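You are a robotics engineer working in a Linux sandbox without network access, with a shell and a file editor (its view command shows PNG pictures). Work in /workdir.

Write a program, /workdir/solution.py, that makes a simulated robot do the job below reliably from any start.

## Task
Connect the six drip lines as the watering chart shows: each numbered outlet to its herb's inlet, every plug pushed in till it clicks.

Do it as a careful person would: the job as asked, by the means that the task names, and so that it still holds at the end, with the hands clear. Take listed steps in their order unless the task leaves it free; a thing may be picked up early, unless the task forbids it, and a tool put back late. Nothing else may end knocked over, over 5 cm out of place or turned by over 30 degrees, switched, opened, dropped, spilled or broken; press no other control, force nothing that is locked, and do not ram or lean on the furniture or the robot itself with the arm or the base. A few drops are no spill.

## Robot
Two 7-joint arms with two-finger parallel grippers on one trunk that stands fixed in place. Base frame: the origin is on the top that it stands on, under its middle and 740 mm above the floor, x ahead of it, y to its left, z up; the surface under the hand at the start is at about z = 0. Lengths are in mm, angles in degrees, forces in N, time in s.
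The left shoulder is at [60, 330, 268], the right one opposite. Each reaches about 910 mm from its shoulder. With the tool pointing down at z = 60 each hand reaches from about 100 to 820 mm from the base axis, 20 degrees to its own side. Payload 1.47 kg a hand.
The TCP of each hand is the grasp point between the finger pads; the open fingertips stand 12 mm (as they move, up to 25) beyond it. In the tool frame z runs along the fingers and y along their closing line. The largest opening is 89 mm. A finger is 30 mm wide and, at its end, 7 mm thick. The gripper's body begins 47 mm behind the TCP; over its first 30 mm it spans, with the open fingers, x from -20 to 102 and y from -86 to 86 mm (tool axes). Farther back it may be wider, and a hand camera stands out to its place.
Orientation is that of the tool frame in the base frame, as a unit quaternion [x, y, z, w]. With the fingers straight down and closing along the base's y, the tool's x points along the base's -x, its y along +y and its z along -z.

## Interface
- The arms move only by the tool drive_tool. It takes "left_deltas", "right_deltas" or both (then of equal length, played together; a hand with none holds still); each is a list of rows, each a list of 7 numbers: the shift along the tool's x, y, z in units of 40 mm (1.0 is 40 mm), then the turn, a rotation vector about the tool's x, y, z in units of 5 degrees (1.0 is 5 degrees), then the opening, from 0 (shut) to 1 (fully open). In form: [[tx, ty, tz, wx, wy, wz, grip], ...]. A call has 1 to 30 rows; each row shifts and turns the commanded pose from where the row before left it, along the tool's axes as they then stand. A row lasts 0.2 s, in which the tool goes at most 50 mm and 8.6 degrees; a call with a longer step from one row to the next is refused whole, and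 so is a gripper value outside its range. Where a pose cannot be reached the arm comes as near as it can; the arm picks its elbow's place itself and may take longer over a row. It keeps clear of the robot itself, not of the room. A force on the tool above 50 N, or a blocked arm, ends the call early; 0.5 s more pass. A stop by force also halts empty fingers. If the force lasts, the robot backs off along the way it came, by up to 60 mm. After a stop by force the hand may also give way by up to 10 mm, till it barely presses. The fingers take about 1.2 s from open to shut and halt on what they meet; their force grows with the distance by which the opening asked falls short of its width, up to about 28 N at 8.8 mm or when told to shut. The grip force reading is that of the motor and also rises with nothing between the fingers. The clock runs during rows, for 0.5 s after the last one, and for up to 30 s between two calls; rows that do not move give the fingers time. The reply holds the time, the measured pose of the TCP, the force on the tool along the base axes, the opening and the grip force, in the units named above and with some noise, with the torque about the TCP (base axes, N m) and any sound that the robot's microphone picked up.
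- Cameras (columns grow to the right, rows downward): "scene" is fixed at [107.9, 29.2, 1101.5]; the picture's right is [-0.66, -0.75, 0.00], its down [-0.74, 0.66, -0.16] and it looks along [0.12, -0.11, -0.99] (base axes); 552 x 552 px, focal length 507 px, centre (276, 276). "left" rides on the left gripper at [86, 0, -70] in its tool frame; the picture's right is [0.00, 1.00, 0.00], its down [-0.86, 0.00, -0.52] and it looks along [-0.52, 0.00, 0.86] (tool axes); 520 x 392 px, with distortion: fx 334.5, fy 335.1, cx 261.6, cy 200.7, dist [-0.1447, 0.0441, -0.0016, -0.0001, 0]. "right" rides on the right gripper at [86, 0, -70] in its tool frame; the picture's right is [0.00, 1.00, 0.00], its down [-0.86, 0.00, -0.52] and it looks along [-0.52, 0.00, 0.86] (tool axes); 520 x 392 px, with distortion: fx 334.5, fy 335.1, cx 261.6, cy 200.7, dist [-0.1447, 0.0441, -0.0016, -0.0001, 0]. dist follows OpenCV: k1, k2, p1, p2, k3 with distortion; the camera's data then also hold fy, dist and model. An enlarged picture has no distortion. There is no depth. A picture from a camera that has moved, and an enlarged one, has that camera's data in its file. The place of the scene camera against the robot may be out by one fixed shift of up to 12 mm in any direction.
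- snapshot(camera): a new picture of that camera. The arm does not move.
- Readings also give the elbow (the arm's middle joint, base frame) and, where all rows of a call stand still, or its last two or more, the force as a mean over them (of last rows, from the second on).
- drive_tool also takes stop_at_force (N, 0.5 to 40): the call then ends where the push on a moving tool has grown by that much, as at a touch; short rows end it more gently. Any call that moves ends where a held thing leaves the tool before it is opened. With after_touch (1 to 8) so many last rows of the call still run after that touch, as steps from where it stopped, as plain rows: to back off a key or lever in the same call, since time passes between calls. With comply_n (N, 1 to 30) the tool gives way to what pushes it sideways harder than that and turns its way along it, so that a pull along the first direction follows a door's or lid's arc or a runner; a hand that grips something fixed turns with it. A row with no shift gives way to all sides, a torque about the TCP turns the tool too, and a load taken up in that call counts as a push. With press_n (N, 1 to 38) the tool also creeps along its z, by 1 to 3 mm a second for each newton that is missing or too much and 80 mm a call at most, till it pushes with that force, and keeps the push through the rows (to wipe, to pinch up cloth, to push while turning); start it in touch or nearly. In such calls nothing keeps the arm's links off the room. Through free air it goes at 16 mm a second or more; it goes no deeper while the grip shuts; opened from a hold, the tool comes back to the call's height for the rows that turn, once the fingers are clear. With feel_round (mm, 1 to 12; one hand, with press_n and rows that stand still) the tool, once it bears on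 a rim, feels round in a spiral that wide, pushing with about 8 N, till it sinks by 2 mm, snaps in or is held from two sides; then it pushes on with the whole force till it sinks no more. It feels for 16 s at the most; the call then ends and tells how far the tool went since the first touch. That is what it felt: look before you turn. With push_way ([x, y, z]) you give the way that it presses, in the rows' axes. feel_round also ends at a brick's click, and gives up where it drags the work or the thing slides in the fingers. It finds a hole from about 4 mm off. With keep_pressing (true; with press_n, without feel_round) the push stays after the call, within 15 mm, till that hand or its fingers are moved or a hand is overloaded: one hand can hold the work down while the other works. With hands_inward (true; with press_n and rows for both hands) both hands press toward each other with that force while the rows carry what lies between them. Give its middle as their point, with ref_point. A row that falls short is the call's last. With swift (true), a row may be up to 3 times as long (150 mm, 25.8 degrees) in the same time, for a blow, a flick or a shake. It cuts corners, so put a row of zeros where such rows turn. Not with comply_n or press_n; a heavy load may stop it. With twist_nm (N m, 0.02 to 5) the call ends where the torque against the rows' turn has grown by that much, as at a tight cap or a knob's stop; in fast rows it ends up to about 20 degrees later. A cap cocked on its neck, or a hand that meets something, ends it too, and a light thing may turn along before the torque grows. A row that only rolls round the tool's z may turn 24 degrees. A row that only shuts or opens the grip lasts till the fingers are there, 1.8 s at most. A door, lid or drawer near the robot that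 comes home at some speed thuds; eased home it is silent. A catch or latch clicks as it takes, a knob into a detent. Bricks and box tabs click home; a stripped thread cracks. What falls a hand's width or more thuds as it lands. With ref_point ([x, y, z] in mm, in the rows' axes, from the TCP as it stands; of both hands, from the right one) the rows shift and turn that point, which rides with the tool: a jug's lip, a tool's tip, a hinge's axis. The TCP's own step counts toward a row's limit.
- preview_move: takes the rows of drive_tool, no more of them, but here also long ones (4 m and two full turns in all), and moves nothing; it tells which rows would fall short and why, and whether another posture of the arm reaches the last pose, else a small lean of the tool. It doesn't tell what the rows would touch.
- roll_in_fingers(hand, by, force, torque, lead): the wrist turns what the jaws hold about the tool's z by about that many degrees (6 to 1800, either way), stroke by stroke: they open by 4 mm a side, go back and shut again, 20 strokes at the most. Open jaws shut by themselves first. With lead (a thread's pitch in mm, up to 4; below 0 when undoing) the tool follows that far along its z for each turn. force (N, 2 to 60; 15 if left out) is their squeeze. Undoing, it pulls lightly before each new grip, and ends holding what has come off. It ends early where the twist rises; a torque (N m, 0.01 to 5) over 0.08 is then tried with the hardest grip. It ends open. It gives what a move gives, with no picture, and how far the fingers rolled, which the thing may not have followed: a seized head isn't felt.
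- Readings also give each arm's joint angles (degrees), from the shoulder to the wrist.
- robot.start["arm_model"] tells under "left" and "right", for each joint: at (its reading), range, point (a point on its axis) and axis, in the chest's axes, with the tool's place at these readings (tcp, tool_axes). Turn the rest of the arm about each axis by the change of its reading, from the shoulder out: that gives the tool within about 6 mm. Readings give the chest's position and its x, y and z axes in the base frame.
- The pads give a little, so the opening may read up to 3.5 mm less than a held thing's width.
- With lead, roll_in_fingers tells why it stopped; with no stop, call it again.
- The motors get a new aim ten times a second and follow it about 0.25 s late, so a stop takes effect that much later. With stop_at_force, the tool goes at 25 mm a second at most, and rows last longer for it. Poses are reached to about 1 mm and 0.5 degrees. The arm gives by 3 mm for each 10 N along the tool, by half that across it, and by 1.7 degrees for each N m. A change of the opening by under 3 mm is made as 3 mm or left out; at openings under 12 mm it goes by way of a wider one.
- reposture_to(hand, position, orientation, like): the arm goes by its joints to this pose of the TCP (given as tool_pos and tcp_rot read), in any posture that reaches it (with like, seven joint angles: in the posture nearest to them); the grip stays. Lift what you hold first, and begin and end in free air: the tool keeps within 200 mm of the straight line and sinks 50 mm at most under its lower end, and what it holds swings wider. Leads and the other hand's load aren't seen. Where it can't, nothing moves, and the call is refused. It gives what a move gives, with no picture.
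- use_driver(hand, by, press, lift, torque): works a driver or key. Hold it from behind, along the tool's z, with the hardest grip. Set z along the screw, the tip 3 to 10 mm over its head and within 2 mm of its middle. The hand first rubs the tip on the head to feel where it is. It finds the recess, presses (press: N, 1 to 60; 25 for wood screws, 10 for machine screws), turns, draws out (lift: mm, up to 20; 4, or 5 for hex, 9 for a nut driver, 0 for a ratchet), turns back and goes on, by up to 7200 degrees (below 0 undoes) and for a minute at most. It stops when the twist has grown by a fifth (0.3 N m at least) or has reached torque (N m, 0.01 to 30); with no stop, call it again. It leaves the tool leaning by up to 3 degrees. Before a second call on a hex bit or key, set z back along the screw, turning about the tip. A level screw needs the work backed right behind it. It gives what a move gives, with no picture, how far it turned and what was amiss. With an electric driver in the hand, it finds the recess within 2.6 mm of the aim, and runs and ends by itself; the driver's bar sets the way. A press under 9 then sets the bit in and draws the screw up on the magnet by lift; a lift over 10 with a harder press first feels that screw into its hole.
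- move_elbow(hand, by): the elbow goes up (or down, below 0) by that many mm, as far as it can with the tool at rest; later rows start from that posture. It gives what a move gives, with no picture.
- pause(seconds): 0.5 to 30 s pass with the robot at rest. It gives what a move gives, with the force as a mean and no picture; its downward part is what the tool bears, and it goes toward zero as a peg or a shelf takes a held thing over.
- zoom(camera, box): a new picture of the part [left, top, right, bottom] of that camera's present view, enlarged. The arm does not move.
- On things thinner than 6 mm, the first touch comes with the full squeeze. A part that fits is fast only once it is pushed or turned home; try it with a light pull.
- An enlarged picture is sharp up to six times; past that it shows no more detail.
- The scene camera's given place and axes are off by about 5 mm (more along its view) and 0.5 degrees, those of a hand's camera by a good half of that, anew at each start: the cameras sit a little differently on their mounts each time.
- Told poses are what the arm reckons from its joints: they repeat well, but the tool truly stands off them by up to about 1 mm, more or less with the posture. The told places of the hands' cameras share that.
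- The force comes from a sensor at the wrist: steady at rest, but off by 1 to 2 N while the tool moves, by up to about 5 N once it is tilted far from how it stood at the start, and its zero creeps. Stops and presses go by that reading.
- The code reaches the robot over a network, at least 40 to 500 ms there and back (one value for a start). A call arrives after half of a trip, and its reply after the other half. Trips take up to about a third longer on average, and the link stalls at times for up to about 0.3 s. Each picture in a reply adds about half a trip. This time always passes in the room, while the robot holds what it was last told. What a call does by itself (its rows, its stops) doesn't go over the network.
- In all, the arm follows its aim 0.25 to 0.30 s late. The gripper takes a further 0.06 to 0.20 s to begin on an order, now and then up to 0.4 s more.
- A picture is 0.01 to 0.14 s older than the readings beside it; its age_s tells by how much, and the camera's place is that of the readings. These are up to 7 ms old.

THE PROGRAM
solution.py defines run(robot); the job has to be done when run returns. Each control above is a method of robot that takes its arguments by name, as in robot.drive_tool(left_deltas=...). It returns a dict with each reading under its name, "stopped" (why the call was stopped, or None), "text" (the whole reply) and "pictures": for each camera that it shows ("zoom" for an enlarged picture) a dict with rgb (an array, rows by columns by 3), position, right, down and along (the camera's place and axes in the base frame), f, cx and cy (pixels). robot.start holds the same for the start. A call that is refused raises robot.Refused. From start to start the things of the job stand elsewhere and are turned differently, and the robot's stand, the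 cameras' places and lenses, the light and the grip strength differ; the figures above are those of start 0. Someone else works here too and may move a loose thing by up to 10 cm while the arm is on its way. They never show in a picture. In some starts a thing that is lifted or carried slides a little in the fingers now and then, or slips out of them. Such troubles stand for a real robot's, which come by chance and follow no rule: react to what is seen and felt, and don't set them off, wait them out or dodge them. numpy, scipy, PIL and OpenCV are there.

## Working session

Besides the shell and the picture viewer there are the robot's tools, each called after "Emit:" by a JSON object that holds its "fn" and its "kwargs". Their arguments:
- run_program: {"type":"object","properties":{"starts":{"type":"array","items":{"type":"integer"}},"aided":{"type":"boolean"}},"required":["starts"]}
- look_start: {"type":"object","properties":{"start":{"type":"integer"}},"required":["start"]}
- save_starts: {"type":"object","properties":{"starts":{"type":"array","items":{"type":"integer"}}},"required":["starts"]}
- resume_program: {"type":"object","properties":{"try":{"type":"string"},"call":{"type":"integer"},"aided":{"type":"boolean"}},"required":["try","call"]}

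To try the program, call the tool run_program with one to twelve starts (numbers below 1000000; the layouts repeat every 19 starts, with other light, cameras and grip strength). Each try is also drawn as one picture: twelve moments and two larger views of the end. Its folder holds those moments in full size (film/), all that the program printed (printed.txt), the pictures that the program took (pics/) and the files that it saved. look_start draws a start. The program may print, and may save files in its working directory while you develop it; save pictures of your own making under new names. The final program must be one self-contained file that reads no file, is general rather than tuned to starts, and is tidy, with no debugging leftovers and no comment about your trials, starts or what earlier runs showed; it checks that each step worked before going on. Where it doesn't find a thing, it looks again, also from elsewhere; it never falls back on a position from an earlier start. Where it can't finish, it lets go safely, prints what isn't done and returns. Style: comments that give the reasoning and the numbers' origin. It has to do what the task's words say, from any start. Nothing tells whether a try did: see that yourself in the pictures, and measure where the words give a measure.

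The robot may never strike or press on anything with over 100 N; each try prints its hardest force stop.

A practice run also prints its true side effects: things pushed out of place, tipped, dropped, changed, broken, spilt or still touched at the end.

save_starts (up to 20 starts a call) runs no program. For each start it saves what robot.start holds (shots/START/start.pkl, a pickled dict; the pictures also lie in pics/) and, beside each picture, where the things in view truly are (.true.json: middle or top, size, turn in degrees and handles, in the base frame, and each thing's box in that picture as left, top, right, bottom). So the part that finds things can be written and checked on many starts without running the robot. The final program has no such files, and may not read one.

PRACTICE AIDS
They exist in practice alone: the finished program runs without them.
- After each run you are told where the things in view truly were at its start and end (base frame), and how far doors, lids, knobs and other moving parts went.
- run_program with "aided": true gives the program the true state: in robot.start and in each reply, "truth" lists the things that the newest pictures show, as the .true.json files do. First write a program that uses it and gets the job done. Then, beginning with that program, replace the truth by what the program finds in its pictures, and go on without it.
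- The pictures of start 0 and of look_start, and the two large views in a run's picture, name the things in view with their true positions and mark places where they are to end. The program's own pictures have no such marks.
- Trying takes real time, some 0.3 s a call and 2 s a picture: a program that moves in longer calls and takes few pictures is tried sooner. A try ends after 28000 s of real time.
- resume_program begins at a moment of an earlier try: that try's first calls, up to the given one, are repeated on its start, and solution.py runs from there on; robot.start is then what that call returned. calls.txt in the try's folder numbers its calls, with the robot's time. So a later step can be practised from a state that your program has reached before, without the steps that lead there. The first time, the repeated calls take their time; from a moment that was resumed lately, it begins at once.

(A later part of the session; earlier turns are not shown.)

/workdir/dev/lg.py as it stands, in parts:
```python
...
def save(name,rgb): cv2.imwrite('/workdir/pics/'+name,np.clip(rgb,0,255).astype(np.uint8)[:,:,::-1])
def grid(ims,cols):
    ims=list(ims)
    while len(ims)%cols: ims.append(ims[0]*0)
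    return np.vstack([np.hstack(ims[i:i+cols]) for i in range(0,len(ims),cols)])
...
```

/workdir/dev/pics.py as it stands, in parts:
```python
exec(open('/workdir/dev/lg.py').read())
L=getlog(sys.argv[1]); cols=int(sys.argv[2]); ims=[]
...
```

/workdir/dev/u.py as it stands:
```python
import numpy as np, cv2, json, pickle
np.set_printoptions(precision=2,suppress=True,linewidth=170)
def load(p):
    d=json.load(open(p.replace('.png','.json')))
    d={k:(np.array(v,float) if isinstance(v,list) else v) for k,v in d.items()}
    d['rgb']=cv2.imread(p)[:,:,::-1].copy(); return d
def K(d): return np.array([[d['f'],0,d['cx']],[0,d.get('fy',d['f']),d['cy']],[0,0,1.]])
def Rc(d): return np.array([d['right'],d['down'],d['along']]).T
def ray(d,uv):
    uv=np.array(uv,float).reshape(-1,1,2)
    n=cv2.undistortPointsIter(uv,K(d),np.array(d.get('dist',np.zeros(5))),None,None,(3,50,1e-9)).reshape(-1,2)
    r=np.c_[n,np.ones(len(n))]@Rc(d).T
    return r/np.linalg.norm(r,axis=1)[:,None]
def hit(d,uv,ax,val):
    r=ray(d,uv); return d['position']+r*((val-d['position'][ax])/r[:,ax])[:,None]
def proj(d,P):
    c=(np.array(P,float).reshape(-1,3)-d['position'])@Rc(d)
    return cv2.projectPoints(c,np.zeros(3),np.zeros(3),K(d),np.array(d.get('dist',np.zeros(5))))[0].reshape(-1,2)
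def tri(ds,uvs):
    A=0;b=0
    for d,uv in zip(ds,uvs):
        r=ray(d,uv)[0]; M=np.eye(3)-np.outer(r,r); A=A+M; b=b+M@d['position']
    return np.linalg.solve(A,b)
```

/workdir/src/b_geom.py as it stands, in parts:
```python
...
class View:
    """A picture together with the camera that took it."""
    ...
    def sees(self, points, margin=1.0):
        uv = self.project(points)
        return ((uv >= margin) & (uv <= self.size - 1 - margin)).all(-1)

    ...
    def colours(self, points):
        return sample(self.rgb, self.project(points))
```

```bash
cd /workdir && cat src/d_fit.py src/e_rig.py dev/ex8.py; cat runs/014_start6/printed.txt | head -80
```

```text
# ------------------------------------------------- fitting shapes to pictures

def blur(image, sigma):
    return cv2.GaussianBlur(np.asarray(image, np.float32), (0, 0), sigma)


def search(score, start, spread, rounds=8, count=400):
    """Maximise a vectorised score by the cross-entropy method: (best, its score)."""
    rng = np.random.default_rng(0)
    best = np.array(start, float)
    tries = best + rng.standard_normal((3 * count, len(best))) * spread
    for _ in range(rounds):
        tries[0] = best
        scores = score(tries)
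        elite = tries[np.argsort(-scores)[:count // 8]]
        best = elite[0]
        # Spread about the best try, not the mean, so the search does not close in too early.
        mix = rng.standard_normal((count, len(elite))) / np.sqrt(len(elite))
        tries = elite[:len(elite) // 4].mean(0) + 0.9 * mix @ (elite - best)
    return best, float(scores.max())


def across(view, image, a, b, inside, gap, count=7):
    """Mean step of an image across the segments a-b, inner side minus outer, and their lengths in px."""
    t = ((np.arange(count) + 0.5) / count)[:, None]
    ua, ub = view.project(a), view.project(b)
    if view.dist.any():
        uv = view.project(a[..., None, :] + (b - a)[..., None, :] * t)
    else:
        uv = ua[..., None, :] + (ub - ua)[..., None, :] * t
    normal = unit(ub - ua)[..., ::-1] * [1, -1]
    normal *= np.sign((normal * (view.project(inside) - ua)).sum(-1, keepdims=True))
    offset = gap * normal[..., None, :]
    step = sample(image, uv + offset) - sample(image, uv - offset)
    return step.mean(2), np.linalg.norm(ub - ua, axis=-1)


def mount_error(camera, views):
    """How far the camera sits from its given place, in tool axes, judged by the open fingers.

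    In the mean of several pictures the dark fingers stay and the background fades.
    """
    grey = np.mean([view.rgb.mean(2) for view in views], 0)
    edges = np.concatenate([FINGER_EDGES, FINGER_EDGES * [1, -1, 1]])
    inside = np.array([[4, 46 * np.sign(edge[0, 1]), -4] for edge in edges])
    shift = np.zeros(3)
    for sigma, spread in ((2.5, 3.5), (0.8, 0.5)):
        image = blur(grey, sigma)

        def score(shifts):
            s = shifts[:, None]
            step, _ = across(camera, image, edges[:, 0] - s, edges[:, 1] - s, inside - s, sigma)
            return np.sqrt(np.maximum(-step, 0)).mean(1)

        shift, _ = search(score, shift, spread)
    return shift


# ------------------------------------------------------ sockets and the chart

@dataclass(eq=False)
class Socket:
    centre: np.ndarray
    axis: np.ndarray = None        # the way a plug goes in
    name: str = ""
    is_outlet: bool = False
    partner: "Socket" = None       # the socket that the chart joins it to
    colour: str = None             # of the plug that is in it

    @property
    def seat(self):
        """The middle of a plug's body when it is home."""
        return self.centre - BODY_HALF * self.axis


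def ring_response(rgb):
    """How much each place of a 1 mm grid looks like a brass ring around a dark hole."""
    light = rgb.mean(2)
    brass = blur((rgb[..., 1] - rgb[..., 2]) / (blur(light, 6) + 20), 0.7)

    def around(image, radius):
        angles = np.radians(np.arange(0, 360, 30))
        return np.array([np.roll(image, (round(radius * np.sin(a)), round(radius * np.cos(a))), (0, 1))
                         for a in angles])

    # Two thirds of the way round, the ring has to be yellower than both its sides.
    ring = around(brass, (RING_INNER + RING_OUTER) / 2) - np.maximum(around(brass, RING_OUTER + 3), brass)
    return blur(np.sort(ring, 0)[3:8].mean(0), 0.7)


def find_rings(views):
    """The twelve places where at least two views agree on a ring, or fewer if some are missing."""
    depths = np.arange(150, 251, 3) + min(view.eye[0] for view in views)
    heights = np.arange(10, 90)
    ys = np.arange(-700, 700)
    volume = np.zeros((len(depths), len(heights), len(ys)), np.float32)
    for layer, x in zip(volume, depths):
        votes = np.zeros((len(views),) + layer.shape, np.float32)
        for vote, view in zip(votes, views):
            near = view.sees(np.stack(np.broadcast_arrays(x, ys, heights.mean()), -1))
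            points = np.stack(np.broadcast_arrays(x, ys[near], heights[:, None]), -1)
            vote[:, near] = ring_response(view.colours(points)) * view.sees(points, 12)
        layer[:] = np.sort(votes, 0)[-2]
    best, rings, strengths = volume.max(0), [], []
    for _ in range(13):
        row, column = np.unravel_index(best.argmax(), best.shape)
        rings.append(np.array([depths[volume[:, row, column].argmax()], ys[column], heights[row]], float))
        strengths.append(best[row, column])
        best[:, max(column - 20, 0):column + 21] = 0
    print('ring strengths', np.round(strengths, 2).tolist())  #DBG
    return [ring for ring, s in zip(rings[:12], strengths) if s > max(2 * strengths[12], 0.03)]


def fit_ring(views, centre, axis, spread):
    """The middle of a socket from the edges of its ring and rim, and how clearly they show."""
    side = np.cross(UP, axis)
    angles = np.radians(np.arange(0, 360, 12))[:, None]
    circle = np.cos(angles) * side + np.sin(angles) * UP
    for gap, spread in ((1.0, spread), (0.4, 0.5)):
        images = []
        for view in views:
            px_per_mm = view.focal[0] / np.linalg.norm(centre - view.eye)
            rgb = blur(view.rgb, max(0.7 * gap * px_per_mm, 0.5))
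            images.append((rgb[..., 1] - rgb[..., 2], rgb.mean(2)))

        def score(centres):
            total = 0
            for view, (brass, light) in zip(views, images):
                def on(image, radius):
                    return sample(image, view.project(centres[:, None] + radius * circle))
                steps = [on(brass, RING_OUTER - gap) - on(brass, RING_OUTER + gap),
                         on(brass, RING_INNER + gap) - on(brass, RING_INNER - gap),
                         on(light, RIM) - (on(light, RIM - 1.2) + on(light, RIM + 1.2)) / 2]
                total = total + np.mean([np.arcsinh(step / 10).mean(1) for step in steps], 0)
            return total / len(views)

        centre, clarity = search(score, centre, spread)
    return centre, clarity


def make_sockets(rings, views):
    """Sockets from left to right. Those of one box share a face, whose normal they get."""
    sockets = []
    for ring in sorted(rings, key=lambda ring: -ring[1]):
        nearest = sorted(views, key=lambda view: view.aside(ring))[:3]
        centre, _ = fit_ring([v for v in nearest if v.sees(ring, 12)], ring, heading(0), 1.5)
        sockets.append(Socket(centre))
    for socket in sockets:
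        # Outlets stand 35 mm apart, inlets 98 mm.
        gaps = sorted(np.linalg.norm(socket.centre - other.centre) for other in sockets)
        socket.is_outlet = bool(gaps[1] < 60)
    for _, box in itertools.groupby(sockets, lambda socket: socket.is_outlet):
        box = list(box)
        x, y, _ = np.array([socket.centre for socket in box]).T
        slope = np.polyfit(y, x, 1)[0] if len(box) > 1 else 0.0
        for socket in box:
            socket.axis = unit([1.0, -slope, 0.0])
    return sockets


def blobs(mask, least):
    """Boxes (left, top, width, height, area) of the mask's parts, and the mask without smaller ones."""
    _, labels, stats, _ = cv2.connectedComponentsWithStats(mask.astype(np.uint8))
    keep = 1 + np.flatnonzero(stats[1:, 4] >= least)
    return stats[keep], np.isin(labels, keep)


def otsu(values):
    return cv2.threshold(np.clip(values, 0, 255).astype(np.uint8), 0, 255, cv2.THRESH_OTSU)[0]


def glyph(ink, mask):
    """A word or digit cut out and brought to one size, so that a dot product compares two."""
    if not len(rows):
        raise Setback("some writing could not be made out")
    cut = ink[rows.min():rows.max() + 1, columns.min():columns.max() + 1]
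    small = blur(cv2.resize(cut, (96, 24), interpolation=cv2.INTER_AREA), 1.3)
    return unit((small - small.mean()).ravel())


def without_rim(mask):
    """The mask without those parts that touch its border."""
    labels, _ = ndimage.label(mask)
    return mask & ~np.isin(labels, np.concatenate([labels[0], labels[-1], labels[:, 0], labels[:, -1]]))


def read_label(socket, views):
    """The white digit or word on the face above a socket, seen square on."""
    view = min(views, key=lambda view: view.aside(socket.centre))
    half = 17 if socket.is_outlet else 48          # half way to the next socket
    left, up = np.meshgrid(np.arange(half, -half, -0.4), np.arange(46, 9, -0.4))
    points = socket.centre + left[..., None] * np.cross(UP, socket.axis) + up[..., None] * UP
    ink = view.colours(points).min(2)
    return glyph(ink, without_rim(blobs(ink > otsu(ink), 60)[1]))


def read_chart(view, foot):
    """The chart's rows as (digit, word). A row is a dark tile with a digit, an arrow and a word."""
    # Seen square on; the board leans back by about 20 degrees.
    lean = np.array([np.sin(np.radians(20)), 0, np.cos(np.radians(20))])
    left, up = np.meshgrid(np.arange(220, -220, -0.6), np.arange(380, -50, -0.6))
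    points = foot + left[..., None] * heading(90) + up[..., None] * lean
    grey = view.colours(points).mean(2)
    paper = blur(cv2.morphologyEx(blur(grey, 1.5), cv2.MORPH_CLOSE, np.ones((91, 91))), 10)
    ink = 1 - grey / paper
    marks, dark = blobs(ink > 0.33, 60)
    x, y, w, h, area = marks.T
    # Tiles measure about 40 by 33 mm and stand in one column.
    tiles = marks[(w > 50) & (w < 90) & (h > 42) & (h < 80) & (area > 0.6 * w * h)]
    tiles = [t for t in tiles if (np.abs(tiles[:, 0] - t[0]) < 30).sum() >= 4]
    if len(tiles) != 6:
        raise Setback("the chart's six rows were not found")
    rows = []
    for left, top, width, height, _ in sorted(tiles, key=lambda tile: tile[1]):
        tile = np.s_[top + 2:top + height - 2, left + 2:left + width - 2]
        digit = glyph(-ink[tile], without_rim(blobs(~dark[tile], 60)[1]))
        in_row = (x > left + width) & (np.abs(y + h / 2 - top - height / 2) < height / 4) & (h < height)
        row = marks[in_row & (h > height / 6)]
        row = row[np.argsort(row[:, 0])]
        if len(row) < 2:
            raise Setback("a row of the chart could not be read")
        # The word follows the arrow and ends at the first gap wider than those between letters.
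        gaps = row[2:, 0] - row[1:-1, 0] - row[1:-1, 2]
        letters = row[1:2 + int(np.argmax(np.append(gaps > height / 3, True)))]
        mask = np.zeros_like(dark)
        for lx, ly, lw, lh, _ in letters:
            mask[ly:ly + lh, lx:lx + lw] = True
        rows.append((digit, glyph(ink, mask)))
    return rows


def pair_sockets(sockets, rows, views):
    """Join outlets to inlets by matching the chart's writing to the labels above the sockets."""
    chosen = []
    for column, is_outlet in enumerate((True, False)):
        group = [socket for socket in sockets if socket.is_outlet == is_outlet]
        if len(group) != len(rows):
            raise Setback("six outlets and six inlets were not found")
        likeness = np.array([row[column] for row in rows]) @ np.array([read_label(s, views) for s in group]).T
        order = linear_sum_assignment(-likeness)[1]
        print('likeness', np.round(likeness[np.arange(6), order], 2).tolist(), 'next', np.round(np.sort(likeness, 1)[:, -2], 2).tolist(), order)  #DBG
        if (likeness.argmax(1) != order).any():
            raise Setback("the chart's writing does not match the labels clearly")
        for i, socket in enumerate(group):
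            socket.name = f"{'outlet' if is_outlet else 'inlet'} {i + 1} from the left"
        chosen.append([group[i] for i in order])
    for outlet, inlet in zip(*chosen):
        outlet.partner, inlet.partner = inlet, outlet


def run(robot):
    import re
    link=Link(robot); H={n:Hand(link,n) for n in ('left','right')}
    def prev(h,*poses):
        r=robot.preview_move(**{h.name+'_deltas':h.rows([h.pose,*poses])})['text']
        if 'short' not in r: return 'ok'
        return ('B' if 'body' in r else 'J'+''.join(re.findall(r'joint ([\d, ]+) at',r)[:1]) if 'joint' in r else r[30:80])+'/'+re.findall(r'short by (\d+)',r)[0]+('*' if 'another' in r else '')
    def hop(h,q,pose=None):
        pose=pose or h.pose_at(q)
        for k in range(2):
            try:
                t0=link.state['time']
                link.call("reposture_to", hand=h.name, position=pose[0].tolist(), like=q, orientation=Rotation.from_matrix(pose[1]).as_quat().tolist()); print('hop',q,h.joints,'dt %.1f'%(link.state['time']-t0)); return True
            except Setback as e: print('REFUSED',q,h.joints,e)
    for h in H.values():
        p=h.position; h.asked=21
        h.move((np.array([min(p[0],340),p[1],340]),h.axes))
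    r,l=H['right'],H['left']
    l.travel(l.parking); r.travel(r.parking)
    def table(h):
        for y in (200,265,330,400,460):
            try: h.travel(look_pose(h,np.array([225,y*h.side,9]),90*h.side))
            except Setback as e: print(e)
            print(y,h.joints,h.reading('elbow'),[prev(h,raised(grip_pose(np.array([x,y*h.side,9]),90*h.side),32),grip_pose(np.array([x,y*h.side,9]),90*h.side)) for x in (185,200,215,230,245,260)])
    hop(r,HALF_FOLDED) or (hop(r,[-35,-45,0,135,0,20,-90]) and hop(r,HALF_FOLDED))
    hop(r,PARKED[True],r.parking)
    table(r); r.travel(r.parking)
    hop(r,HALF_FOLDED); hop(r,PARKED[False],r.parking)
    hop(l,[-35,-45,0,135,80,0,-45]); hop(l,[29,-25,-54,118,158,-77,75],l.parking)
    table(l); l.travel(l.parking)
    hop(l,[-35,-45,0,135,80,0,-45]); hop(l,PARKED[False],l.parking)
    table(l)
[7] REFUSED [-35, -45, 0, 135, -80, 0, -45] [  -9.1  -43.1  -20.3  138.6  -13.6   82.7 -112.6] reposture_to was refused: it found no way there; nothing moved
[8] hop [-35, -45, 0, 135, -80, 0, -45] [-34.6 -45.1  -0.1 135.  -79.8   0.5 -45.2] dt 2.6
[9] hop [-105, -25, 54, 118, -158, -77, 30] [-106.9  -20.2   53.   116.3 -163.6  -76.4   30.5] dt 2.5
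[16] 200 [ -59.3  -55.5   64.3  157.4 -129.   -65.9   53.7] [ -16.  -109.   453.1] ['ok', 'ok', 'ok', 'ok', 'ok', 'ok']
[23] 265 [ -44.7  -29.8   45.7  157.6 -155.4  -46.6   69.7] [   5.9 -223.   540.1] ['B/21*', 'ok', 'ok', 'ok', 'ok', 'ok']
[30] 330 [ -53.1  -25.3   35.6  157.7 -162.8  -43.7   57.6] [  31.9 -242.1  550.9] ['B/19', 'B/29', 'B/21*', 'ok', 'ok', 'ok']
[37] 400 [ -62.4  -17.8   28.9  153.2 -170.8  -41.1   48.8] [  60.9 -277.9  561.1] ['B/9', 'B/29*', 'B/21*', 'B/11*', 'ok', 'ok']
[44] 460 [ -82.4  -10.3   36.8  146.3 -173.4  -40.1   39. ] [  90.  -315.   563.8] ['ok', 'B/11*', 'B/5*', 'ok', 'ok', 'ok']
[46] hop [-35, -45, 0, 135, -80, 0, -45] [-34.8 -45.   -0.2 135.  -80.8  -0.2 -44.4] dt 2.6
[47] hop [-38, -40, 0, 139, 0, 81, -128] [ -34.8  -39.9   -2.   139.3   -1.4   80.8 -126.3] dt 2.5
[48] hop [-35, -45, 0, 135, 80, 0, -45] [-34.8 -45.   -0.3 135.1  78.8   0.2 -43.8] dt 3.1
[49] hop [29, -25, -54, 118, 158, -77, 75] [ 32.  -20.  -53.7 116.2 163.7 -76.5  73.9] dt 3.3
[56] 200 [ 44.4 -11.6  -8.  150.5 174.1 -43.1 131. ] [ 59.  340.9 565. ] ['ok', 'ok', 'ok', 'ok', 'ok', 'ok']
[63] 265 [ 39.5 -18.5 -17.4 156.1 167.9 -43.6 121.9] [ 35.  370.8 562. ] ['ok', 'ok', 'ok', 'ok', 'ok', 'ok']
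[70] 330 [ 32.6 -23.1 -28.1 158.  160.5 -44.5 110.6] [ 12.  389.9 556.1] ['B/22', 'B/23', 'ok', 'ok', 'ok', 'ok']
[77] 400 [ 26.5 -22.7 -41.7 154.7 154.5 -44.7  95.5] [  7.  395.1 554.1] ['B/24', 'ok', 'ok', 'ok', 'ok', 'ok']
[84] 460 [ 26.  -18.  -56.5 147.8 154.4 -43.8  79.4] [ 22.9 397.1 556. ] ['ok', 'ok', 'ok', 'ok', 'ok', 'ok']
[86] hop [-35, -45, 0, 135, 80, 0, -45] [-34.4 -45.   -0.2 134.9  81.   -0.5 -46.4] dt 3.2
[87] hop [-38, -40, 0, 139, 0, 81, -128] [ -34.8  -40.3   -2.1  139.7   -1.3   80.5 -126.3] dt 2.5
[94] 200 [  2.4 -62.5  37.9 174.7  32.9  67.2 -82.5] [-181.9  307.9  440. ] ['ok', 'ok', 'ok', 'ok', 'ok', 'ok']
[101] 265 [ -3.4 -70.1  25.9 180.1  22.8  69.8 -92.3] [-197.9  292.   411.9] ['B/17*', 'ok', 'ok', 'ok', 'ok', 'ok']
[108] 330 [ 36.5 -89.5 -49.1 177.4 -51.5  93.  -55.7] [-152.1  536.   305.2] ['J2, 4/39', 'J2, 4/23', 'J2, 4/22*', 'ok', 'ok', 'ok']
[115] 400 [ 27.  -92.9 -57.5 172.9 -60.8  97.8 -69.6] [-181.9  502.8  281.8] ['J2, 4/37', 'J2, 4/26*', 'J2, 4/13*', 'J4/18*', 'ok', 'ok']
[122] 460 [ 23.5 -93.1 -63.4 166.9 -67.7  99.3 -78.7] [-191.   490.   274.8] ['J2, 4/17*', 'J4/9*', 'B/14*', 'ok', 'ok', 'ok']
                                                                                                                                                                                                                                                                                                                                                                                                                                                                                                                                                                                                                                                                                                                                                                                                                                                                                                                                                                                                                                                                                                                                                                                                                                                                                              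                                                                                                                                                                                                                                                                                                                                                                                                                                                                                                                                                                                                                                                                                                                                                                                                                                                                                                                                                                                                                                                                                                                                                                                                                                                                                                                                                                                                          
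```

```bash
cd /workdir && ls runs/013_start6 runs/013_start6/film shots | head -60; grep -v "   push" runs/013_start6/printed.txt | cut -c1-260 | head -100
```

```text
runs/013_start6:
calls.txt
film
film.png
log.pkl
pics
printed.txt
solution.py

runs/013_start6/film:
00_0s.png
01_18s.png
02_54s.png
03_72s.png
04_91s.png
05_120s.png
06_143s.png
07_179s.png
08_215s.png
09_253s.png
10_326s.png
11_372s.png

shots:
0
1
10
11
12
13
14
15
16
17
18
2
3
4
5
6
7
8
9
[13] mount [-0.3  2.3  2.6]
[22] mount [-2.7  1.9 -0.4]
[22] ring strengths [0.4099999964237213, 0.38999998569488525, 0.3799999952316284, 0.3799999952316284, 0.36000001430511475, 0.36000001430511475, 0.2199999988079071, 0.18000000715255737, 0.17000000178813934, 0.1599999964237213, 0.15000000596046448, 0.14000000059
[24] likeness [0.97, 0.99, 0.97, 0.98, 0.95, 0.96] next [0.35, 0.62, 0.6, 0.15, 0.8, 0.69] [0 1 2 3 4 5]
[24] likeness [0.96, 0.97, 0.96, 0.92, 0.95, 0.95] next [0.04, 0.12, 0.46, 0.12, 0.15, 0.48] [1 3 0 5 2 4]
[24] inlet 1 from the left [439.1 429.6  41.7] -0.2 outlet 3 from the left
[24] inlet 2 from the left [438.4 329.5  42.2] -0.2 outlet 1 from the left
[24] inlet 3 from the left [438.5 229.6  42.2] -0.2 outlet 5 from the left
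[24] outlet 1 from the left [440.  129.3  41.2] 0.1 inlet 2 from the left
[24] outlet 2 from the left [439.9  93.2  41.3] 0.1 inlet 4 from the left
[24] outlet 3 from the left [439.8  57.2  41.5] 0.1 inlet 1 from the left
[24] outlet 4 from the left [439.6  21.1  41.5] 0.1 inlet 6 from the left
[24] outlet 5 from the left [440.4 -14.9  41.3] 0.1 inlet 3 from the left
[24] outlet 6 from the left [440.1 -51.   41.5] 0.1 inlet 5 from the left
[24] inlet 4 from the left [ 439.6 -150.8   41.7] 0.2 outlet 2 from the left
[24] inlet 5 from the left [ 439.4 -250.7   42. ] 0.2 outlet 6 from the left
[24] inlet 6 from the left [ 440.2 -350.7   41.7] 0.2 outlet 4 from the left
[26] loose 1 [('red', 204, 312, 88, 0.97, 0.0), ('orange', 318, 301, 96, 0.89, 0.48), ('yellow', 277, 294, 88, 0.95, 0.0), ('green', 304, 374, 88, 0.91, 0.0), ('blue', 234, 400, 88, 0.89, 0.0), ('white', 355, 369, 88, 0.96, 0.0), ('white', 397, 185, 88, 0.57, 
[29] loose -1 [('red', 205, -303, -88, 0.97, 0.0), ('orange', 340, -314, -88, 0.88, 0.0), ('yellow', 253, -320, -96, 0.92, 0.0), ('green', 295, -241, -96, 0.97, 0.0), ('blue', 221, -215, -88, 0.97, 0.2), ('white', 360, -246, -88, 0.98, 0.0)]
[29] STEP t=59 -8.7 white [355. 369.   9.] ('outlet 6 from the left', 'left', False)
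[32] close [357.  367.9  10. ] yaw 90.3 pitch 0.1 roll 0.4 clarity 3.83 crowding 0.00
[35] pick [357.  368.1   9.3] yaw 90.4 pitch -0.2 roll -0.0 clarity 3.93 [ 67.5 -36.1 -72.4 158.3 -60.   53.3 -44.8]
[37] short -0.1 [ 0.1 -0.5 -0.1] [ 0.2 -0.1  0.2]
[42] in hand [1.7 0.6 0.1] tip [ 1.7  0.7 -0.1] yaw 0.2 pitch -0.3 roll -22.1 clarity 2.96 opening 14.5
[42] ring [-0.8  0.9  0.9] clarity 2.06 [ 170.3  -38.6 -114.2  121.9  -59.9   50.9  -87.4]
[44] entered 4.2 [ 4.2 -0.6 -0.3] [-2.3  0.6 -0.4] False
[52] heard snap
[58] clicked True depth 14.5 [14.5  0.1 -0.3] [1.  0.1 0.2]
[61] seated? outlet 6 from the left white [-0.8  0.2  0.5] clarity 4.44
[64] loose -1 [('red', 205, -303, -88, 0.97, 0.0), ('orange', 339, -315, -88, 0.9, 0.12), ('yellow', 253, -320, -96, 0.95, 0.0), ('green', 295, -242, -96, 0.97, 0.0), ('blue', 219, -215, -96, 0.98, 0.34), ('white', 360, -322, -112, 0.98, 0.3), ('white', 401, -
[67] loose 1 [('red', 203, 312, 88, 0.96, 0.0), ('orange', 318, 301, 96, 0.9, 0.41), ('yellow', 277, 294, 88, 0.95, 0.0), ('green', 303, 373, 88, 0.9, 0.0), ('blue', 234, 401, 88, 0.9, 0.0), ('white', 397, 185, 80, 0.51, 0.0)]
[67] STEP t=120 -7.2 green [303. 373.   9.] ('outlet 4 from the left', 'left', False)
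[69] close [305.4 372.    9.6] yaw 89.3 pitch 0.2 roll 0.0 clarity 3.11 crowding 0.00
[72] pick [305.4 372.1   9.2] yaw 89.3 pitch -0.0 roll 0.1 clarity 3.21 [ 61.2 -58.2 -70.3 167.  -71.   71.1 -40.5]
[74] short 0.2 [0.8 0.  0.2] [ 0.4 -0.4  0.1]
[79] in hand [ 0.2 -0.1  0.1] tip [ 0.2 -0.7  0.4] yaw -1.4 pitch 0.5 roll 12.5 clarity 1.97 opening 15.2
[79] ring [-1.5  0.8  1.3] clarity 2.16 [148.1 -44.6 -99.8 133.1 -69.7  54.7 -86.5]
[81] entered 3.9 [ 3.9 -0.5 -0.4] [-0.1  0.5 -0.4] True
[90] heard snap
[94] clicked True depth 14.1 [14.1  0.3  0.4] [-0.6 -0.3  0. ]
[97] seated? outlet 4 from the left green [-0.1  1.   0.7] clarity 2.89
[100] loose -1 [('red', 204, -303, -96, 0.95, 0.0), ('orange', 339, -315, -88, 0.9, 0.15), ('yellow', 253, -320, -96, 0.94, 0.0), ('green', 309, -295, -48, 0.92, 0.0), ('blue', 220, -217, -88, 0.92, 0.46), ('white', 360, -322, -112, 0.98, 0.28), ('white', 401,
[100] STEP t=168 -6.1 yellow [ 253. -320.    9.] ('outlet 1 from the left', 'right', False)
[102] close [ 254.5 -317.9    8.8] yaw -92.7 pitch 0.5 roll -0.2 clarity 3.93 crowding 0.00
[105] pick [ 254.5 -317.9    8.9] yaw -92.7 pitch 0.3 roll -0.1 clarity 3.89 [  5.6 -39.1  15.1 180.1  -0.6  41.4 -69.6]
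[107] short 0.5 [-0.2  0.3  0.5] [ 0.3 -0.3  0.7]
[112] in hand [0.8 0.4 0.3] tip [0.8 1.1 0.5] yaw 1.6 pitch 0.5 roll -12.8 clarity 3.19 opening 15.2
[112] ring [-0.7  0.3  0.9] clarity 2.12 [  38.3   28.5   19.7  110.3  -27.7   40.  -103.8]
[114] entered 3.0 [ 3.   0.3 -0.7] [-0.4 -0.4  0.5] True
[122] heard snap
[128] clicked True depth 12.8 [12.8  0.   0.2] [-0.4  0.3 -0.2]
[131] seated? outlet 1 from the left yellow [0.2 0.1 0.2] clarity 4.04
[134] loose 1 [('red', 203, 312, 88, 0.95, 0.0), ('orange', 318, 301, 96, 0.91, 0.0), ('yellow', 254, 289, 104, 0.97, 0.0), ('yellow', 300, 48, 64, 0.59, 0.36), ('blue', 234, 400, 88, 0.9, 0.0), ('white', 166, 123, 96, 0.66, 0.5), ('white', 397, 187, 88, 0.51,
[134] STEP t=219 -5.3 blue [234. 400.   9.] ('outlet 2 from the left', 'left', True)
[137] folded left [-107.5  -20.    53.6  116.2 -163.6  -76.6   30.5]
[139] close [235.4 398.    9.5] yaw 88.6 pitch -0.0 roll 0.2 clarity 3.24 crowding 0.00
[140] left hand would fall short: row 1 (row 1: the arm would meet the robot's body; short by 7.0 mm and 1.0 degrees; another posture of the arm reaches the last pose) [ -93.8  -26.8   52.   153.3 -152.5  -44.9   23.7]
[140] Trying again: the left arm cannot bring the blue plug to its socket.
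[143] loose -1 [('red', 205, -303, -88, 0.98, 0.0), ('orange', 339, -315, -88, 0.89, 0.08), ('green', 295, -98, -64, 0.97, 0.0), ('blue', 219, -215, -96, 0.98, 0.34), ('white', 359, -325, -120, 0.98, 0.27), ('white', 403, -112, -72, 0.82, 0.06), ('white', 402,
[143] STEP t=239 -4.6 red [ 205. -303.    9.] ('outlet 3 from the left', 'right', True)
[145] Trying again: reposture_to was refused: it found no way there; nothing moved.
[147] loose -1 [('red', 205, -303, -88, 0.97, 0.0), ('orange', 339, -314, -88, 0.89, 0.05), ('green', 295, -98, -64, 0.97, 0.0), ('blue', 219, -215, -96, 0.98, 0.28), ('white', 359, -324, -120, 0.97, 0.27), ('white', 402, -110, -72, 0.84, 0.08)]
[147] STEP t=248 -8.1 orange [ 339. -314.    9.] ('outlet 3 from the left', 'right', False)
[149] close [ 339.4 -311.2    8.8] yaw -89.2 pitch 0.3 roll -0.1 clarity 3.45 crowding 0.02
[152] pick [ 339.3 -311.1    8.9] yaw -89.4 pitch 0.2 roll -0.0 clarity 3.43 [ -4.2 -15.9  17.  165.  -10.1  32.6 -70.4]
[154] short 8.0 [-0.3 -0.3  8. ] [ 0.4 -0.3  0. ]
[154] Trying again: a finger came down on something beside the orange plug.
[158] loose -1 [('red', 205, -303, -88, 0.97, 0.0), ('orange', 339, -314, -88, 0.88, 0.04), ('green', 295, -98, -64, 0.98, 0.0), ('blue', 219, -215, -96, 0.98, 0.26), ('white', 359, -325, -120, 0.99, 0.22), ('white', 402, -112, -72, 0.69, 0.12)]
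[158] STEP t=266 2.9 green [295. -98.   9.] ('inlet 6 from the left', 'right', False)
[160] close [294.3 -97.2  10.2] yaw -62.4 pitch -7.0 roll -0.5 clarity 2.98 crowding 0.00
[163] pick [294.2 -97.   10.9] yaw -62.4 pitch -7.4 roll -0.2 clarity 2.93 [ 20.2  -4.9  31.  152.7 -11.3  35.8 -57.1]
[165] short 0.1 [-0.1  0.1  0.1] [ 0.3 -0.1  0.4]
[170] in hand [ 1.5  0.5 -0.3] tip [1.5 0.5 0.2] yaw -0.1 pitch 1.1 roll 2.0 clarity 2.33 opening 16.1
[170] ring [-1.6  0.7  0.7] clarity 2.23 [  29.2  -13.9  -39.   164.8  -23.9   17.5 -168. ]
[172] entered 3.7 [ 3.7 -0.1 -0.2] [-0.2  0.2 -0.3] False
[180] heard snap
[186] clicked True depth 14.6 [14.6  0.5 -0.7] [-1.7 -1.4  3.6]
[189] seated? inlet 6 from the left green [-0.   0.6 -0.5] clarity 2.82
[192] loose 1 [('red', 203, 312, 88, 0.97, 0.0), ('orange', 319, 302, 88, 0.88, 0.0), ('yellow', 272, 290, 104, 0.94, 0.0), ('yellow', 391, 100, 88, 0.57, 0.02), ('blue', 234, 400, 88, 0.89, 0.0), ('white', 399, 198, 80, 0.88, 0.0), ('white', 399, 153, -80, 0.
[192] STEP t=320 3.5 yellow [272. 290.   9.] ('inlet 2 from the left', 'left', True)
[194] close [273.8 289.3  11.8] yaw 103.0 pitch -0.3 roll -26.2 clarity 3.97 crowding 0.00
[197] pick [273.7 289.6  10.7] yaw 103.0 pitch -0.3 roll -25.7 clarity 4.13 [ -83.5  -65.6   81.5  152.6 -117.5  -65.4   51.2]
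[199] short -1.1 [ 0.   0.2 -1.1] [ 0.3 -0.1 -0.7]
[204] in hand [-0.7 -0.  -0. ] tip [-0.7  0.   0. ] yaw 0.2 pitch 0.1 roll -28.3 clarity 2.75 opening 14.0
[204] ring [0.3 0.2 0.4] clarity 2.06 [-118.6  -20.4  105.3  139.9 -135.9  -31.8  -48.1]
[206] entered 3.0 [3.  0.4 0.3] [-0.1  0.5 -1. ] True
[212] heard snap
[217] clicked True depth 11.7 [11.7  0.2  0.2] [0.2 0.5 0.9]
[220] seated? inlet 2 from the left yellow [-0.2  0.5  0.1] clarity 3.78
[222] loose 1 [('red', 203, 312, 88, 0.97, 0.0), ('orange', 319, 305, 80, 0.79, 0.53), ('yellow', 385, 104, -144, 0.51, 0.01), ('blue', 234, 401, 88, 0.89, 0.0), ('white', 397, 157, -88, 0.64, 0.0), ('white', 396, 181, 88, 0.54, 0.01), ('white', 216, 519, -104
[222] STEP t=362 9.4 red [203. 312.   9.] ('outlet 2 from the left', 'left', True)
[225] close [204.2 311.   10.1] yaw 90.2 pitch -0.3 roll -0.3 clarity 3.51 crowding 0.00
[226] left hand would fall short: row 1 (row 1: the arm would meet the robot's body; short by 19.0 mm and 2.0 degrees; another posture of the arm reaches the last pose) [ -47.3  -31.4   32.8  162.  -160.7  -45.8   55.7]
[226] Trying again: the left arm cannot bring the red plug to its socket.
[227] Not done: no plug is in inlet 1 from the left, inlet 3 from the left, outlet 2 from the left, outlet 3 from the left, outlet 5 from the left, inlet 4 from the left, inlet 5 from the left.
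                                                                                                                                                                                                                                                                    
```

View /workdir/runs/013_start6/film.png

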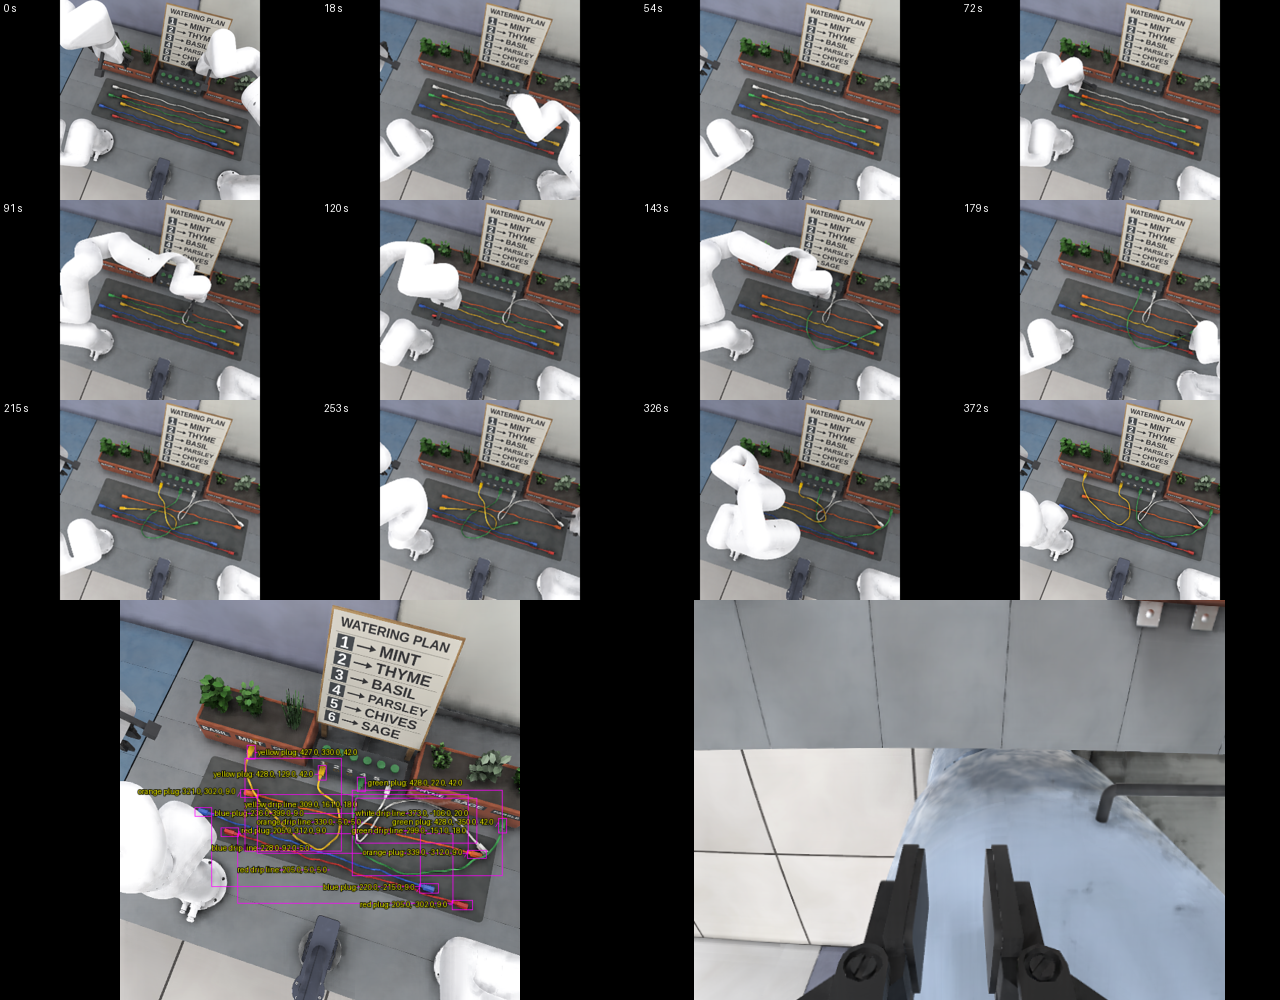

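```bash
cd /workdir && python3 - <<'E'
import json,glob
for s in range(19):
    fs=glob.glob(f'shots/{s}/pics/*.true.json')
    d={}
    for f in fs:
        j=json.load(open(f))
        things=j if isinstance(j,list) else j.get('things',j)
        for t in things:
            if 'plug' in t['name']: d[t['name']]=t
    if s==0: print(list(d.values())[0])
    out=[]
    for n,t in sorted(d.items()):
        m=t.get('middle') or t.get('top')
        out.append('%s(%d,%d)'%(n.split()[0][0] if False else n[:3],m[0],m[1]))
    print(s,' '.join(out))
E
```

```text
{'name': 'red plug', 'centre': [223.0, -506.0, 9.0], 'size': [14.0, 16.0, 48.0], 'yaw': -117.0, 'tilt': 90, 'foot_top_z': [2.0, 16.0]}Traceback (most recent call last):
  File "<stdin>", line 14, in <module>
TypeError: 'NoneType' object is not subscriptable
```

```bash
cd /workdir && python3 - <<'E'
import json,glob
for s in range(19):
    fs=glob.glob(f'shots/{s}/pics/*.true.json')
    d={}
    for f in fs:
        j=json.load(open(f))
        things=j if isinstance(j,list) else j.get('things',j)
        for t in things:
            if 'plug' in t['name']: d[(t['name'],tuple(t['centre']))]=t
    out=[]
    for n,t in sorted(d.items()):
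        m=t['centre']
        out.append('%s(%d,%d|%d)'%(n[0][0],m[0],m[1],t['yaw']))
    print(s,' '.join(out))
E
cat dev/kin.py
```

```text
0 b(212,199|-57) b(213,-414|-117) g(236,-437|169) g(288,172|-1) o(328,110|-69) o(342,-504|-93) r(223,-506|-117) r(254,107|-3) y(271,110|2) y(278,-503|-177)
1 b(217,-332|-143) b(237,281|-126) g(255,-313|-112) g(307,293|-55) o(317,-416|-97) o(328,198|-42) r(213,195|-105) r(236,-418|-56) y(265,206|-41) y(270,-408|-125)
2 b(221,-238|-97) b(221,376|-133) g(297,362|-73) g(301,-252|89) o(334,299|-22) o(369,-313|-143) r(203,-320|-46) r(207,294|-98) y(264,-307|-113) y(265,307|-41)
3 b(207,-412|34) b(245,198|-142) g(295,-436|-76) g(321,178|-69) o(340,-509|-112) o(343,104|-40) r(205,-502|-2) r(205,112|-103) y(240,-515|-98) y(265,99|-43)
4 b(223,330|-132) b(239,-284|-96) g(304,-282|-65) g(304,332|-70) o(325,268|-40) o(331,-346|-113) r(205,247|-96) r(227,-366|-44) y(265,306|-40) y(271,-309|-113)
5 b(238,184|-125) b(243,-430|-108) g(294,-489|-74) g(301,125|-81) o(341,113|63) o(343,-501|94) r(217,-502|-45) r(217,112|-110) y(252,-497|-112) y(260,117|-38)
6 b(220,-215|-97) b(236,399|-141) g(296,-241|-79) g(306,373|-77) o(321,302|-39) o(340,-312|-108) r(205,-302|-46) r(205,312|-113) y(254,-319|-112) y(279,295|-43)
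7 b(215,399|-133) b(222,-215|-97) g(272,394|-75) g(285,-220|-77) o(329,299|5) o(350,-312|-168) r(203,327|-98) r(206,-287|-46) y(260,-303|-110) y(260,311|-41)
8 b(240,282|-136) b(246,-333|-100) g(317,-321|-78) g(319,293|-77) o(330,-392|-110) o(334,222|-41) r(206,200|-104) r(219,-414|-44) y(273,-400|-112) y(278,215|-44)
9 b(218,231|-132) b(231,-383|-94) g(289,-373|-18) g(295,241|-39) o(319,-450|-110) o(323,164|-40) r(198,154|-108) r(215,-460|-51) y(278,-446|165) y(285,168|-48)
10 b(224,239|-132) b(237,-375|-96) g(292,-391|-78) g(292,224|-76) o(327,-394|-114) o(330,220|-41) r(203,-449|-47) r(213,165|-99) y(271,147|-41) y(274,-467|-109)
11 b(223,390|-139) g(313,395|-77) o(343,305|-40) o(350,-309|-109) r(205,312|-107) w(363,389|-76) w(366,-225|-77) y(262,306|-39)
12 b(210,300|-123) b(347,-280|-50) g(295,-330|-74) g(295,284|-72) o(304,-408|-93) o(342,205|-50) r(197,198|-105) r(232,-415|-32) y(251,238|-43) y(271,-376|-103)
13 b(248,-218|-102) b(266,396|-133) g(317,394|-59) g(319,-220|-74) o(329,316|-40) o(345,-298|-111) r(205,-302|-46) r(205,312|-113) y(283,-308|-103) y(290,305|-50)
14 b(225,-318|-99) b(242,296|-134) g(301,289|-79) g(317,-325|-72) o(328,198|-41) o(337,-416|-112) r(205,214|-104) r(219,-401|-41) y(263,199|-39) y(277,-415|-114)
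15 b(238,382|-136) g(298,355|-69) o(334,302|67) o(362,-312|-90) r(204,331|-107) w(334,-239|-99) w(366,374|-143) y(270,294|-43) y(300,-318|-75)
16 b(221,283|-137) b(235,-332|-60) g(192,-290|-122) g(285,298|-29) o(319,208|-60) o(332,-406|-102) r(201,200|-105) r(204,-414|-52) y(274,208|-42) y(308,-402|-85)
17 b(238,284|-136) b(239,-330|-100) g(315,-335|-75) g(330,279|-74) o(340,196|-40) o(364,-418|-157) r(203,254|-105) r(204,-360|-45) y(268,-415|-112) y(269,199|-44)
18 b(240,-424|-95) b(252,190|-124) g(295,-429|-66) g(326,184|-73) o(340,101|-22) o(355,-513|-94) r(205,-502|-46) r(205,112|-113) y(262,98|-43) y(276,-515|-104)
from u import *
from base0 import *
class Arm:
    def __init__(s,m,chest):
        s.q0=np.array(m['at']); s.lo,s.hi=np.array(m['range']).T
        s.pt=np.array(m['point'])+chest; s.ax=np.array(m['axis']); s.ax/=np.linalg.norm(s.ax,axis=1)[:,None]
        s.tcp=np.array(m['tcp'])+chest; s.R=np.array(m['tool_axes']).T
    def fk(s,q):
        R=np.eye(3); t=np.zeros(3); P=[];A=[]
        Rs=Rot.from_rotvec(s.ax*np.radians(q-s.q0)[:,None]).as_matrix()
        for i in range(7):
            P.append(R@s.pt[i]+t); A.append(R@s.ax[i])
            t=t+R@(s.pt[i]-Rs[i]@s.pt[i]); R=R@Rs[i]
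        return R@s.tcp+t,R@s.R,np.array(P),np.array(A)
    def ik(s,p,R,q,fix=None,lim=False):
        q=np.array(q,float)
        for it in range(100):
            pp,RR,P,A=s.fk(q)
            e=np.r_[(p-pp)/200,Rot.from_matrix(R@RR.T).as_rotvec()]
            if np.linalg.norm(e)<1e-4: return q
            J=np.r_[np.cross(A,pp-P).T/200,A.T]
            if fix is not None: J[:,fix]=0
            d=J.T@np.linalg.solve(J@J.T+1e-4*np.eye(6),e)
            q+=np.degrees(d*min(1,0.2/np.abs(d).max()))
        return None
if __name__=='__main__':
    d=pickle.load(open('../shots/1/start.pkl','rb'))
    a=Arm(d['arm_model']['left'],np.array(d['chest position']))
    print(a.fk(np.zeros(7)))
    print(Arm(d['arm_model']['right'],np.array(d['chest position'])).fk(np.zeros(7)))
    for p,yaw,tilt in [([205,312,27],90,10),([205,312,27],90,0),([220,399,27],90,10),([265,305,27],90,10),([420,548,60],0,10)]:
        print(p,yaw,tilt)
        al=-np.degrees(np.arctan2(p[1]-330,p[0]-60))
        q00=a.ik(np.array(p),ori(yaw,tilt),[al,-13,0,150,0,50,yaw+al-180],2)
        for sg in (-1,1):
            q=q00.copy()
            for q3 in range(0,91,5):
                q[2]=sg*q3; q=a.ik(np.array(p),ori(yaw,tilt),q,2)
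                if q is None: break
                if q3%20==0: print('   ',q.round(),a.fk(q)[2][3].round())
```

```bash
cd /workdir && cat > /tmp/t.py <<'E'
exec(open('/workdir/dev/lg.py').read())
ims=[]
for s in (0,2,3,7,9,12,15,16):
    d=pickle.load(open(f'shots/{s}/start.pkl','rb'))
    v=View(d['pictures']['scene'])
    y,x=np.meshgrid(np.arange(700,-800,-2.),np.arange(520,-60,-2.))
    P=np.stack([x,y,0*x],-1); im=v.colours(P)*v.sees(P)[...,None]
    im=np.ascontiguousarray(im,np.uint8)
    for yy in range(-700,701,100): cv2.line(im,((700-yy)//2,280),((700-yy)//2,290),(255,0,255),1)
    cv2.line(im,(350,265),(350,290),(255,0,255),1)
    cv2.putText(im,str(s),(3,14),0,0.5,(255,0,255),1); ims.append(im)
save('a.png',grid(ims,2))
E
python3 /tmp/t.py
```

```text
(no output)
```

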